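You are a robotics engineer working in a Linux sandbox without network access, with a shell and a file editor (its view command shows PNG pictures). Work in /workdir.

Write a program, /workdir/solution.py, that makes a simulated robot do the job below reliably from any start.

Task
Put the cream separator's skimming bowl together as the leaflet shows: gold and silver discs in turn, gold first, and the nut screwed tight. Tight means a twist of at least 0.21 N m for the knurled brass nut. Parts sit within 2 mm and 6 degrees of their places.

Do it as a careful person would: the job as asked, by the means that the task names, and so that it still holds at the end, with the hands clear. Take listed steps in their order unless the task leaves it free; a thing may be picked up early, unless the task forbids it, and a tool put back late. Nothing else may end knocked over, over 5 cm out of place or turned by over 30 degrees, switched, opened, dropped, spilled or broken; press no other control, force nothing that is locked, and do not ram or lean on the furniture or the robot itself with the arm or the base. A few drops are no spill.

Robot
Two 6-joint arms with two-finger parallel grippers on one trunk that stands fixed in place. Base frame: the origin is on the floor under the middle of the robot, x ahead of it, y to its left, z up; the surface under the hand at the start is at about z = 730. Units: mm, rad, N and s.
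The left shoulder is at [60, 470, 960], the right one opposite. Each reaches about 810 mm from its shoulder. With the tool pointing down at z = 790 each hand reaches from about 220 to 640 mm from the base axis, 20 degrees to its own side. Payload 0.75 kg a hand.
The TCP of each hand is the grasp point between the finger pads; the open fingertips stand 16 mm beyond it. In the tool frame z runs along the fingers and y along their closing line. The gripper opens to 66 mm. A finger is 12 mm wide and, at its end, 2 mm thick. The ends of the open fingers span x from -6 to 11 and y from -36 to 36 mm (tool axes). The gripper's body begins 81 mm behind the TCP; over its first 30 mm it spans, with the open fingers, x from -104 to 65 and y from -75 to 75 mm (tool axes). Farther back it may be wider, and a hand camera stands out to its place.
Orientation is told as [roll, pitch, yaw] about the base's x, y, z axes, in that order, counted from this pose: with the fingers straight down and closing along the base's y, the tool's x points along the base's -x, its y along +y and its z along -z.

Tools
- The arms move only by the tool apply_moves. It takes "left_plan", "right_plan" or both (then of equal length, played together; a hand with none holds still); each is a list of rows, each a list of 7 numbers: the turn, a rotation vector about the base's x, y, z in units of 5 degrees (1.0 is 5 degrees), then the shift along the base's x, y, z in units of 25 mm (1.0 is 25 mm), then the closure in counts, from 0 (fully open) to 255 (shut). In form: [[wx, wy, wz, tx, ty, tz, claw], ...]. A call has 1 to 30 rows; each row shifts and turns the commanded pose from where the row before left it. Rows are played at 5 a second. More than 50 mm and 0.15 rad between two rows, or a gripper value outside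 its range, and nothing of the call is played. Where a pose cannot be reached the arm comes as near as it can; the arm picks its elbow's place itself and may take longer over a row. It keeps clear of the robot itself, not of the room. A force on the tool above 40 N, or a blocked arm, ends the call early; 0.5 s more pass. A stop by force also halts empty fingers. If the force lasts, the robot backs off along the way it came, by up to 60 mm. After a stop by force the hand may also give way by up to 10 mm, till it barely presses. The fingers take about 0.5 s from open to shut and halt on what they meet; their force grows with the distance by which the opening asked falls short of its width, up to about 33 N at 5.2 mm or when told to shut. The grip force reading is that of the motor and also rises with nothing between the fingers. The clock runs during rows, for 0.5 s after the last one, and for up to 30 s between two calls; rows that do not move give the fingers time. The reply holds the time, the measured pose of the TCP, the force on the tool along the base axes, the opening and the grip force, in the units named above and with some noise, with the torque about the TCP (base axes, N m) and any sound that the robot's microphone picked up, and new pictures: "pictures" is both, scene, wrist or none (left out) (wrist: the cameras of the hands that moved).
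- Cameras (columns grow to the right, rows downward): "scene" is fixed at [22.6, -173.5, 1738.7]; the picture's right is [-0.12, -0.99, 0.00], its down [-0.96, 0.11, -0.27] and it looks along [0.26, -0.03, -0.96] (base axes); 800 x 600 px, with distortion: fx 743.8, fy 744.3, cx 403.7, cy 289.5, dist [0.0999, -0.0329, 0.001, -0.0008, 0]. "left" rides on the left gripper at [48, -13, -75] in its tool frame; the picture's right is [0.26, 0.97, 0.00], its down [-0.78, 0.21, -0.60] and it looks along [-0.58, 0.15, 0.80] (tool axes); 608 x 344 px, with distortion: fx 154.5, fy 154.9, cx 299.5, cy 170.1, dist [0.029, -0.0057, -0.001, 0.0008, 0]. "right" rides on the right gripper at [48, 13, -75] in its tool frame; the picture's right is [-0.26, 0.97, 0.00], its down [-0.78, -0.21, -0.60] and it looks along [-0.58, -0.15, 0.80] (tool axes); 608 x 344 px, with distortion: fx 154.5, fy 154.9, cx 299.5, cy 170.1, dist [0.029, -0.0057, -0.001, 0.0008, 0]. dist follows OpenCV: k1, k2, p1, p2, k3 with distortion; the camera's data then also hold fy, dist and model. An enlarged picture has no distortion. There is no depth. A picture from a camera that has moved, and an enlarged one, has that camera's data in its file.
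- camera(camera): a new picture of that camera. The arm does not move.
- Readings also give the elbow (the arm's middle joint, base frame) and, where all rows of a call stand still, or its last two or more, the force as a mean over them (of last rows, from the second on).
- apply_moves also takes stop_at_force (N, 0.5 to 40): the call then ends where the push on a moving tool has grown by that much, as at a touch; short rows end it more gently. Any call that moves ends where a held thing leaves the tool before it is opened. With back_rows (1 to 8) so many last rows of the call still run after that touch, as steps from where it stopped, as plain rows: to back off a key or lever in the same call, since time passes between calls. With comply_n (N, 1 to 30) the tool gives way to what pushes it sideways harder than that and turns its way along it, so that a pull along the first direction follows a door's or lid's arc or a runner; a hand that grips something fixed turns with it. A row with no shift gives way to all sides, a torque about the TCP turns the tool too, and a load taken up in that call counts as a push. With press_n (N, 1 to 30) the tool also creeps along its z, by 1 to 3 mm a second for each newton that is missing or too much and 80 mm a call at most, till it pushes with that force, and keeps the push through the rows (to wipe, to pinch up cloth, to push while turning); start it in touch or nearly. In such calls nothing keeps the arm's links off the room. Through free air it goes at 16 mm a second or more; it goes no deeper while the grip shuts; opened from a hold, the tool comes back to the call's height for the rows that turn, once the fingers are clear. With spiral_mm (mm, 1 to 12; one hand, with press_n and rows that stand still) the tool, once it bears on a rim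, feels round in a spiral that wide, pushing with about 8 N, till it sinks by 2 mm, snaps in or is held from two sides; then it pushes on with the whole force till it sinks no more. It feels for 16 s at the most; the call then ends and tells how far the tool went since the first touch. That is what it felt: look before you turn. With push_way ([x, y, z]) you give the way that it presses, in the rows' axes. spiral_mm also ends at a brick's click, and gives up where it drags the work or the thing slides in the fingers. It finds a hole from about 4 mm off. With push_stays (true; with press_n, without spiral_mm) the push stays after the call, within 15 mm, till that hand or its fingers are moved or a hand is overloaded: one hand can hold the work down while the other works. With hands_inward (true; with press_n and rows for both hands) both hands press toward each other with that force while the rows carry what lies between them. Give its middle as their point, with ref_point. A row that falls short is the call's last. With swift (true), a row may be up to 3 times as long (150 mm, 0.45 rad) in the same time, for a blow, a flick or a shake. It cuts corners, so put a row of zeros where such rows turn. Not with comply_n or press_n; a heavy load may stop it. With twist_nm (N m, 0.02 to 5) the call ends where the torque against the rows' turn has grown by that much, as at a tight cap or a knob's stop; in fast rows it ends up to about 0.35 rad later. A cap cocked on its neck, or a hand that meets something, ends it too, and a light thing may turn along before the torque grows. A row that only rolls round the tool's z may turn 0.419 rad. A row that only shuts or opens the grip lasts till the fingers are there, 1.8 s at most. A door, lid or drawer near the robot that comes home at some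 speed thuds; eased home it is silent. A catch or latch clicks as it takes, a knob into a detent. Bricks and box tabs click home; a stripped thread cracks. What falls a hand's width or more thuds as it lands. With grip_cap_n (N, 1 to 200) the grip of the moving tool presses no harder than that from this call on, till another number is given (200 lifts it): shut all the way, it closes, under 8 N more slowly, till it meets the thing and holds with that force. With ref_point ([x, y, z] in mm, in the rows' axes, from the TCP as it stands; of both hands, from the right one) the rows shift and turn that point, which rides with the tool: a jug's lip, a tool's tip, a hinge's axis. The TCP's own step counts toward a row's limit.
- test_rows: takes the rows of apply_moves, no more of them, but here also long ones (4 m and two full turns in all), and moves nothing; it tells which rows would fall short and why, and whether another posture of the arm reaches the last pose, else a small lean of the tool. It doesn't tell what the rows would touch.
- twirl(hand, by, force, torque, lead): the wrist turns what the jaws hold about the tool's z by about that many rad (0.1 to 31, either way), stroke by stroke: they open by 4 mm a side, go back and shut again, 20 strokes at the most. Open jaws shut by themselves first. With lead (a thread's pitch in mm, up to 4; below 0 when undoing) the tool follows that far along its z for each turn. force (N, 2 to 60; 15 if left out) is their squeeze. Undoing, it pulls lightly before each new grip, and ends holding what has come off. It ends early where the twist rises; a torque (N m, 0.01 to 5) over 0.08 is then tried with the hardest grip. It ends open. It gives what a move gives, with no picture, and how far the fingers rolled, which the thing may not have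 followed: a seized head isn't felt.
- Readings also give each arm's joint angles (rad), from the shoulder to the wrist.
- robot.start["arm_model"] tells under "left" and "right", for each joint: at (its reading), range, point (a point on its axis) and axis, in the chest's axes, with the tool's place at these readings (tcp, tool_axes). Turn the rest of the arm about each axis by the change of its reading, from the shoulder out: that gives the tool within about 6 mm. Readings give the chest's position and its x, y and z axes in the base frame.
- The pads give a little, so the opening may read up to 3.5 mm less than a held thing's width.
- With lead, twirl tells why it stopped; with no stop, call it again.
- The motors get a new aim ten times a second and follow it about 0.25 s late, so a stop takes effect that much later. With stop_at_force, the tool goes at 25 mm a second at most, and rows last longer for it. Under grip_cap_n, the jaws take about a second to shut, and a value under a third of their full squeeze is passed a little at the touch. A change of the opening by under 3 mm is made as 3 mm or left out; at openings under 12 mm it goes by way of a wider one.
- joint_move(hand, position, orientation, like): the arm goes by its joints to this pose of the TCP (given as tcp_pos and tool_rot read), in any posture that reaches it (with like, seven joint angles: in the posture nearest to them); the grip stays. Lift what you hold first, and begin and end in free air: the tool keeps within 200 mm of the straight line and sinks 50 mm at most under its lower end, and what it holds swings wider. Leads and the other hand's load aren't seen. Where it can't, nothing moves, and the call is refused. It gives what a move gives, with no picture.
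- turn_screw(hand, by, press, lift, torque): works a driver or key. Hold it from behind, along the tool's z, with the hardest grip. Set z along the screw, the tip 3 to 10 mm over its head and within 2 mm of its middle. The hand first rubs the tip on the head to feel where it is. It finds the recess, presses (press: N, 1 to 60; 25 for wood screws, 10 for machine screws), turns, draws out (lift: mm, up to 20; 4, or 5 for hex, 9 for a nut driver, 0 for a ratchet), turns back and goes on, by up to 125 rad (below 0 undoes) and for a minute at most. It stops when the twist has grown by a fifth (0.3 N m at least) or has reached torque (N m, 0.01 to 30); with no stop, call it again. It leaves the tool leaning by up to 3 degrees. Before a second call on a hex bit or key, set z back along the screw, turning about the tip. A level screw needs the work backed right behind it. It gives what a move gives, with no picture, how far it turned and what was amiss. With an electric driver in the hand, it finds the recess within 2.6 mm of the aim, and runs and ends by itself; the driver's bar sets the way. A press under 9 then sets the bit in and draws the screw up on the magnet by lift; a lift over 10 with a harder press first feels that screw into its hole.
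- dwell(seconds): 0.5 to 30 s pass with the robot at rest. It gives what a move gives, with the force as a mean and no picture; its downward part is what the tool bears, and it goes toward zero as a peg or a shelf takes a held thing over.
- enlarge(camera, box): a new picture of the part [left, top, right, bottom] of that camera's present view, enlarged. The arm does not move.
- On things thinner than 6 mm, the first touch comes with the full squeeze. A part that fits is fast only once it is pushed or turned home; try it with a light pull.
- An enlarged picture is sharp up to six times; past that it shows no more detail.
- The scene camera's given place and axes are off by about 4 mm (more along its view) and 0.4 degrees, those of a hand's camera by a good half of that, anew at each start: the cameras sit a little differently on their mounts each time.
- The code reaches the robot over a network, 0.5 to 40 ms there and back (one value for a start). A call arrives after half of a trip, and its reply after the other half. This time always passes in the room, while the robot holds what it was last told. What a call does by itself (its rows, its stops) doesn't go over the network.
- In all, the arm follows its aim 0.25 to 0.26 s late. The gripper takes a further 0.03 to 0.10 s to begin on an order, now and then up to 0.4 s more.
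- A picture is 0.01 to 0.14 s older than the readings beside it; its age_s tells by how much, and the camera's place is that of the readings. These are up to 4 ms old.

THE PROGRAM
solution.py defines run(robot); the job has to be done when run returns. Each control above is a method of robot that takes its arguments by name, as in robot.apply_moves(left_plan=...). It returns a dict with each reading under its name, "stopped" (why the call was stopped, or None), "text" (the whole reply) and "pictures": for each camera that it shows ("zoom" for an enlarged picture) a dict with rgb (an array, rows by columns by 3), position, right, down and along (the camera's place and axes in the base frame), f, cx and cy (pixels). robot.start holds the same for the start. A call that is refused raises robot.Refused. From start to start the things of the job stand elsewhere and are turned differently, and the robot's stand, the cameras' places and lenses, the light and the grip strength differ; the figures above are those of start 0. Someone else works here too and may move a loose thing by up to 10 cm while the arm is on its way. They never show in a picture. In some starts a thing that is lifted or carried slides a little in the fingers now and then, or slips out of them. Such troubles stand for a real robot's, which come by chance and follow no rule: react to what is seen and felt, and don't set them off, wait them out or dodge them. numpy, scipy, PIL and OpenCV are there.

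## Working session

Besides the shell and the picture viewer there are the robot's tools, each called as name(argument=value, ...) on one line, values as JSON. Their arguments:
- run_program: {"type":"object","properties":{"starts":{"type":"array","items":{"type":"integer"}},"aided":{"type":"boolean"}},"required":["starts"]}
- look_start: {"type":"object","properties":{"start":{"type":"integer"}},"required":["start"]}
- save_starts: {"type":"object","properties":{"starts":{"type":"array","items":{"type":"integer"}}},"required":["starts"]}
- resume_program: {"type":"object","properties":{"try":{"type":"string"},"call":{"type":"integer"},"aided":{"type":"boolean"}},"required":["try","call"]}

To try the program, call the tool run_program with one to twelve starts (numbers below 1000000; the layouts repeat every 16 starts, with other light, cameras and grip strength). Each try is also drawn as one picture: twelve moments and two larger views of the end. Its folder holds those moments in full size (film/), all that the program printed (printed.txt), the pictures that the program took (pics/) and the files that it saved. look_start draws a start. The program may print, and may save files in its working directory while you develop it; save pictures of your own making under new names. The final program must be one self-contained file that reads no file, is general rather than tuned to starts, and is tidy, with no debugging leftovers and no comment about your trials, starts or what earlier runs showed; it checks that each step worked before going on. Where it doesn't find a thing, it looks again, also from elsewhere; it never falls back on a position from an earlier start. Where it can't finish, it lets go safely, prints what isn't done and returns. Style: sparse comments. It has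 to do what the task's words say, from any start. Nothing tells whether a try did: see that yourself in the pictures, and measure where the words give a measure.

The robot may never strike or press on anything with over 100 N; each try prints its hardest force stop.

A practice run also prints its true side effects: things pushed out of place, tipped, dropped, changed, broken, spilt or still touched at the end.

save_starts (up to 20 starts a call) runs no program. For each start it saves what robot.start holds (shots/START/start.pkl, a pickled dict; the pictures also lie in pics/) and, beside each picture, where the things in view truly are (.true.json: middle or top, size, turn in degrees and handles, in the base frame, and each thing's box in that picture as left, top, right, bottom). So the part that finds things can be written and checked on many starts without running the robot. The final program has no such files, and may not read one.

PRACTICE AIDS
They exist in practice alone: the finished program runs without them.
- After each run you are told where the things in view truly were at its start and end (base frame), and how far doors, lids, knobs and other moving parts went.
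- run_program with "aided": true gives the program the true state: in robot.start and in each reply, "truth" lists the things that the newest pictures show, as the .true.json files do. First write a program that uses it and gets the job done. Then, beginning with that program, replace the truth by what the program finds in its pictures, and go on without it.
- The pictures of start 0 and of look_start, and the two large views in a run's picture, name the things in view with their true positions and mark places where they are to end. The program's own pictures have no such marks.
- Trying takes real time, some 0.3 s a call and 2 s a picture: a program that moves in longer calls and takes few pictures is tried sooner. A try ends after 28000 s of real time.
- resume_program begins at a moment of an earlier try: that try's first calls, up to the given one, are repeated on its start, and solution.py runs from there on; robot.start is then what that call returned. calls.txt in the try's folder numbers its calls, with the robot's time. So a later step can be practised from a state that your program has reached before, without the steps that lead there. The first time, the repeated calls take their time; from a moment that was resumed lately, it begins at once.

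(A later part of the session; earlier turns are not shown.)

View /workdir/dev/ends058.png

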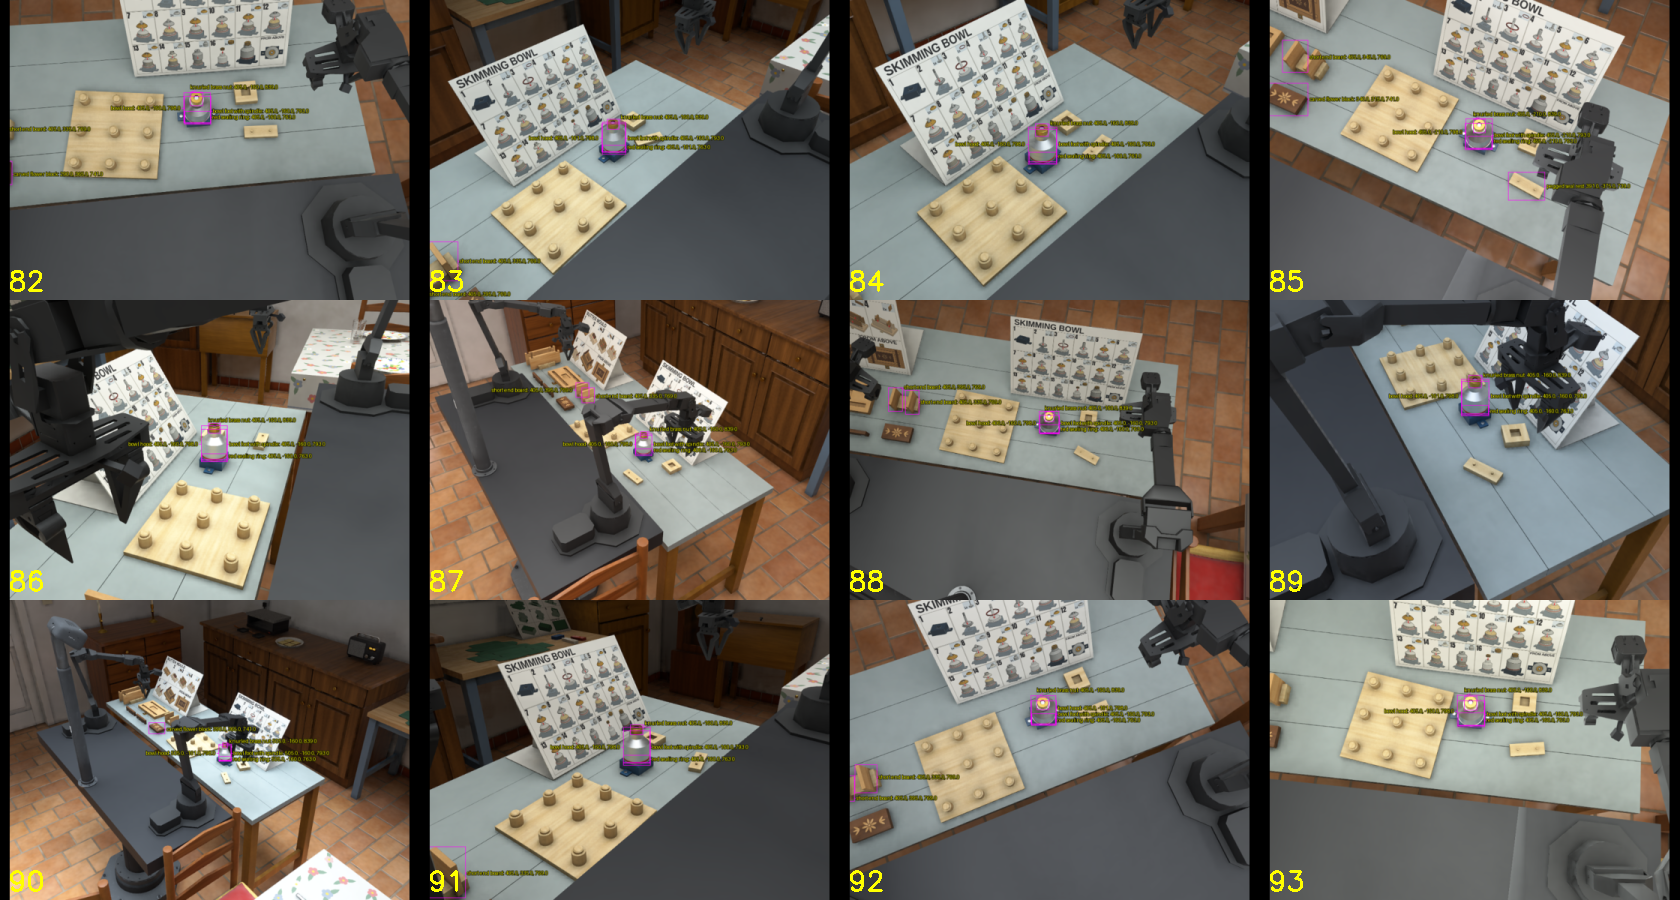

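```bash
cd /workdir && python3 - <<'EOF'
import cv2,numpy as np,glob,os
rows=[]
for s in (82,87):
    fs=sorted(glob.glob(f'runs/058_start{s}/pics/*_zoom.png'))[-42:-14]
    ims=[]
    for f in fs:
        im=cv2.imread(f); h,w=im.shape[:2]; k=min(200/w,130/h); im=cv2.resize(im,(int(w*k),int(h*k)),interpolation=cv2.INTER_AREA)
        c=np.zeros((130,200,3),'u1'); c[:im.shape[0],:im.shape[1]]=im; cv2.putText(c,f'{s}:'+os.path.basename(f)[:3],(2,12),0,0.45,(0,255,255),1); ims.append(c)
    rows+=[np.hstack(ims[k:k+7]) for k in range(0,28,7)]
cv2.imwrite('dev/cone058.png',np.vstack(rows))
EOF
python3 -m py_compile solution.py && cmp solution.py dev/final_058.py && echo final-in-place
```

```text
final-in-place
```

View /workdir/dev/cone058.png

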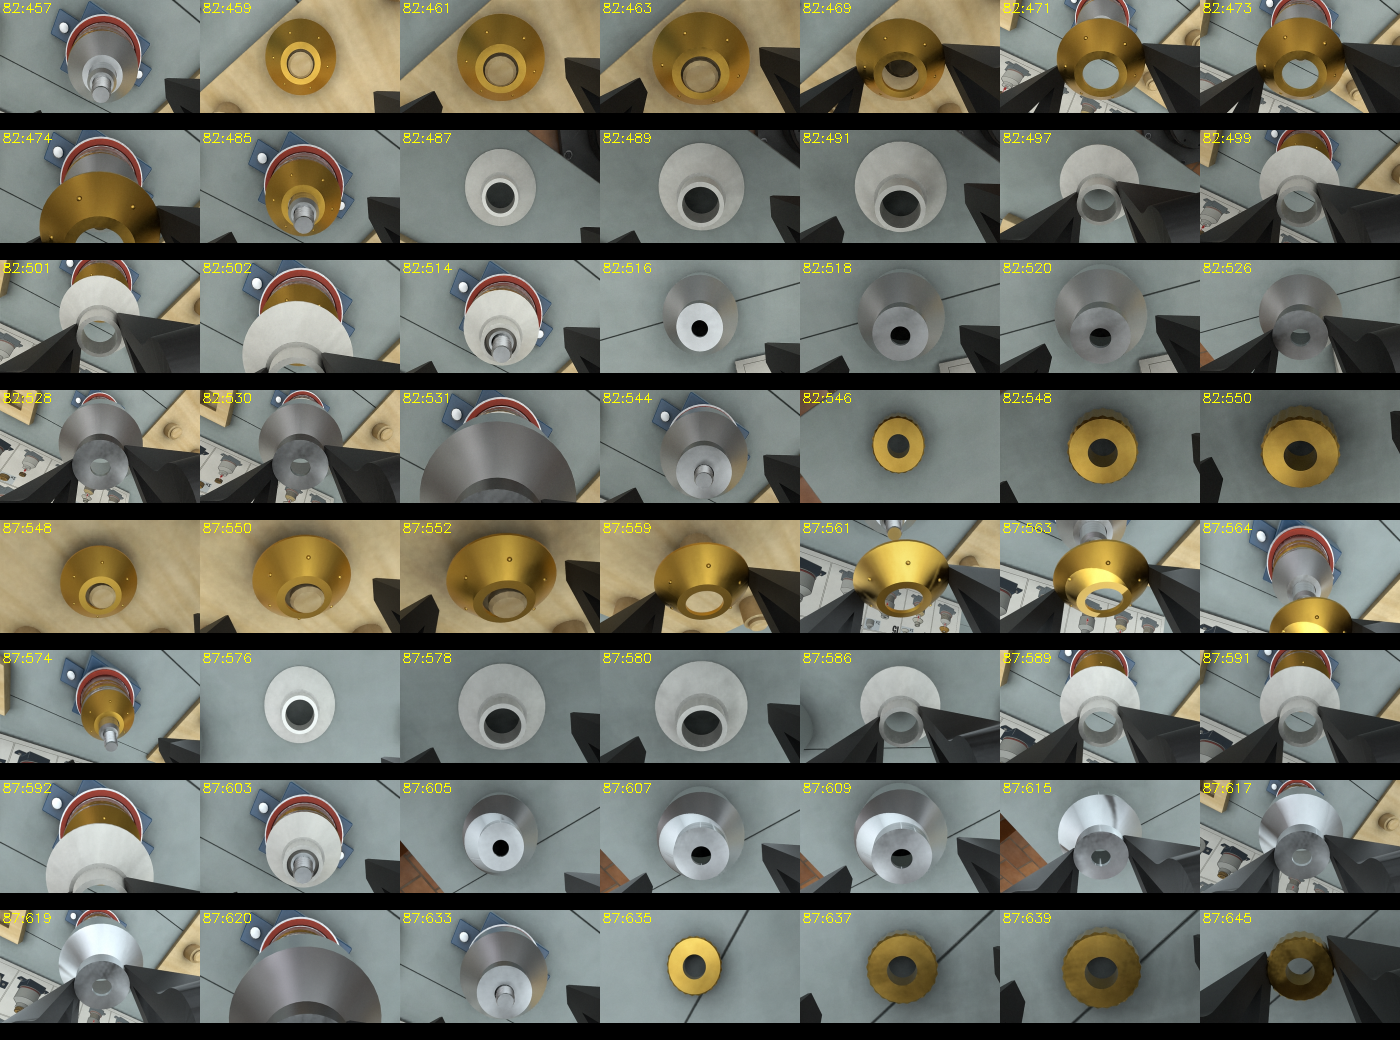

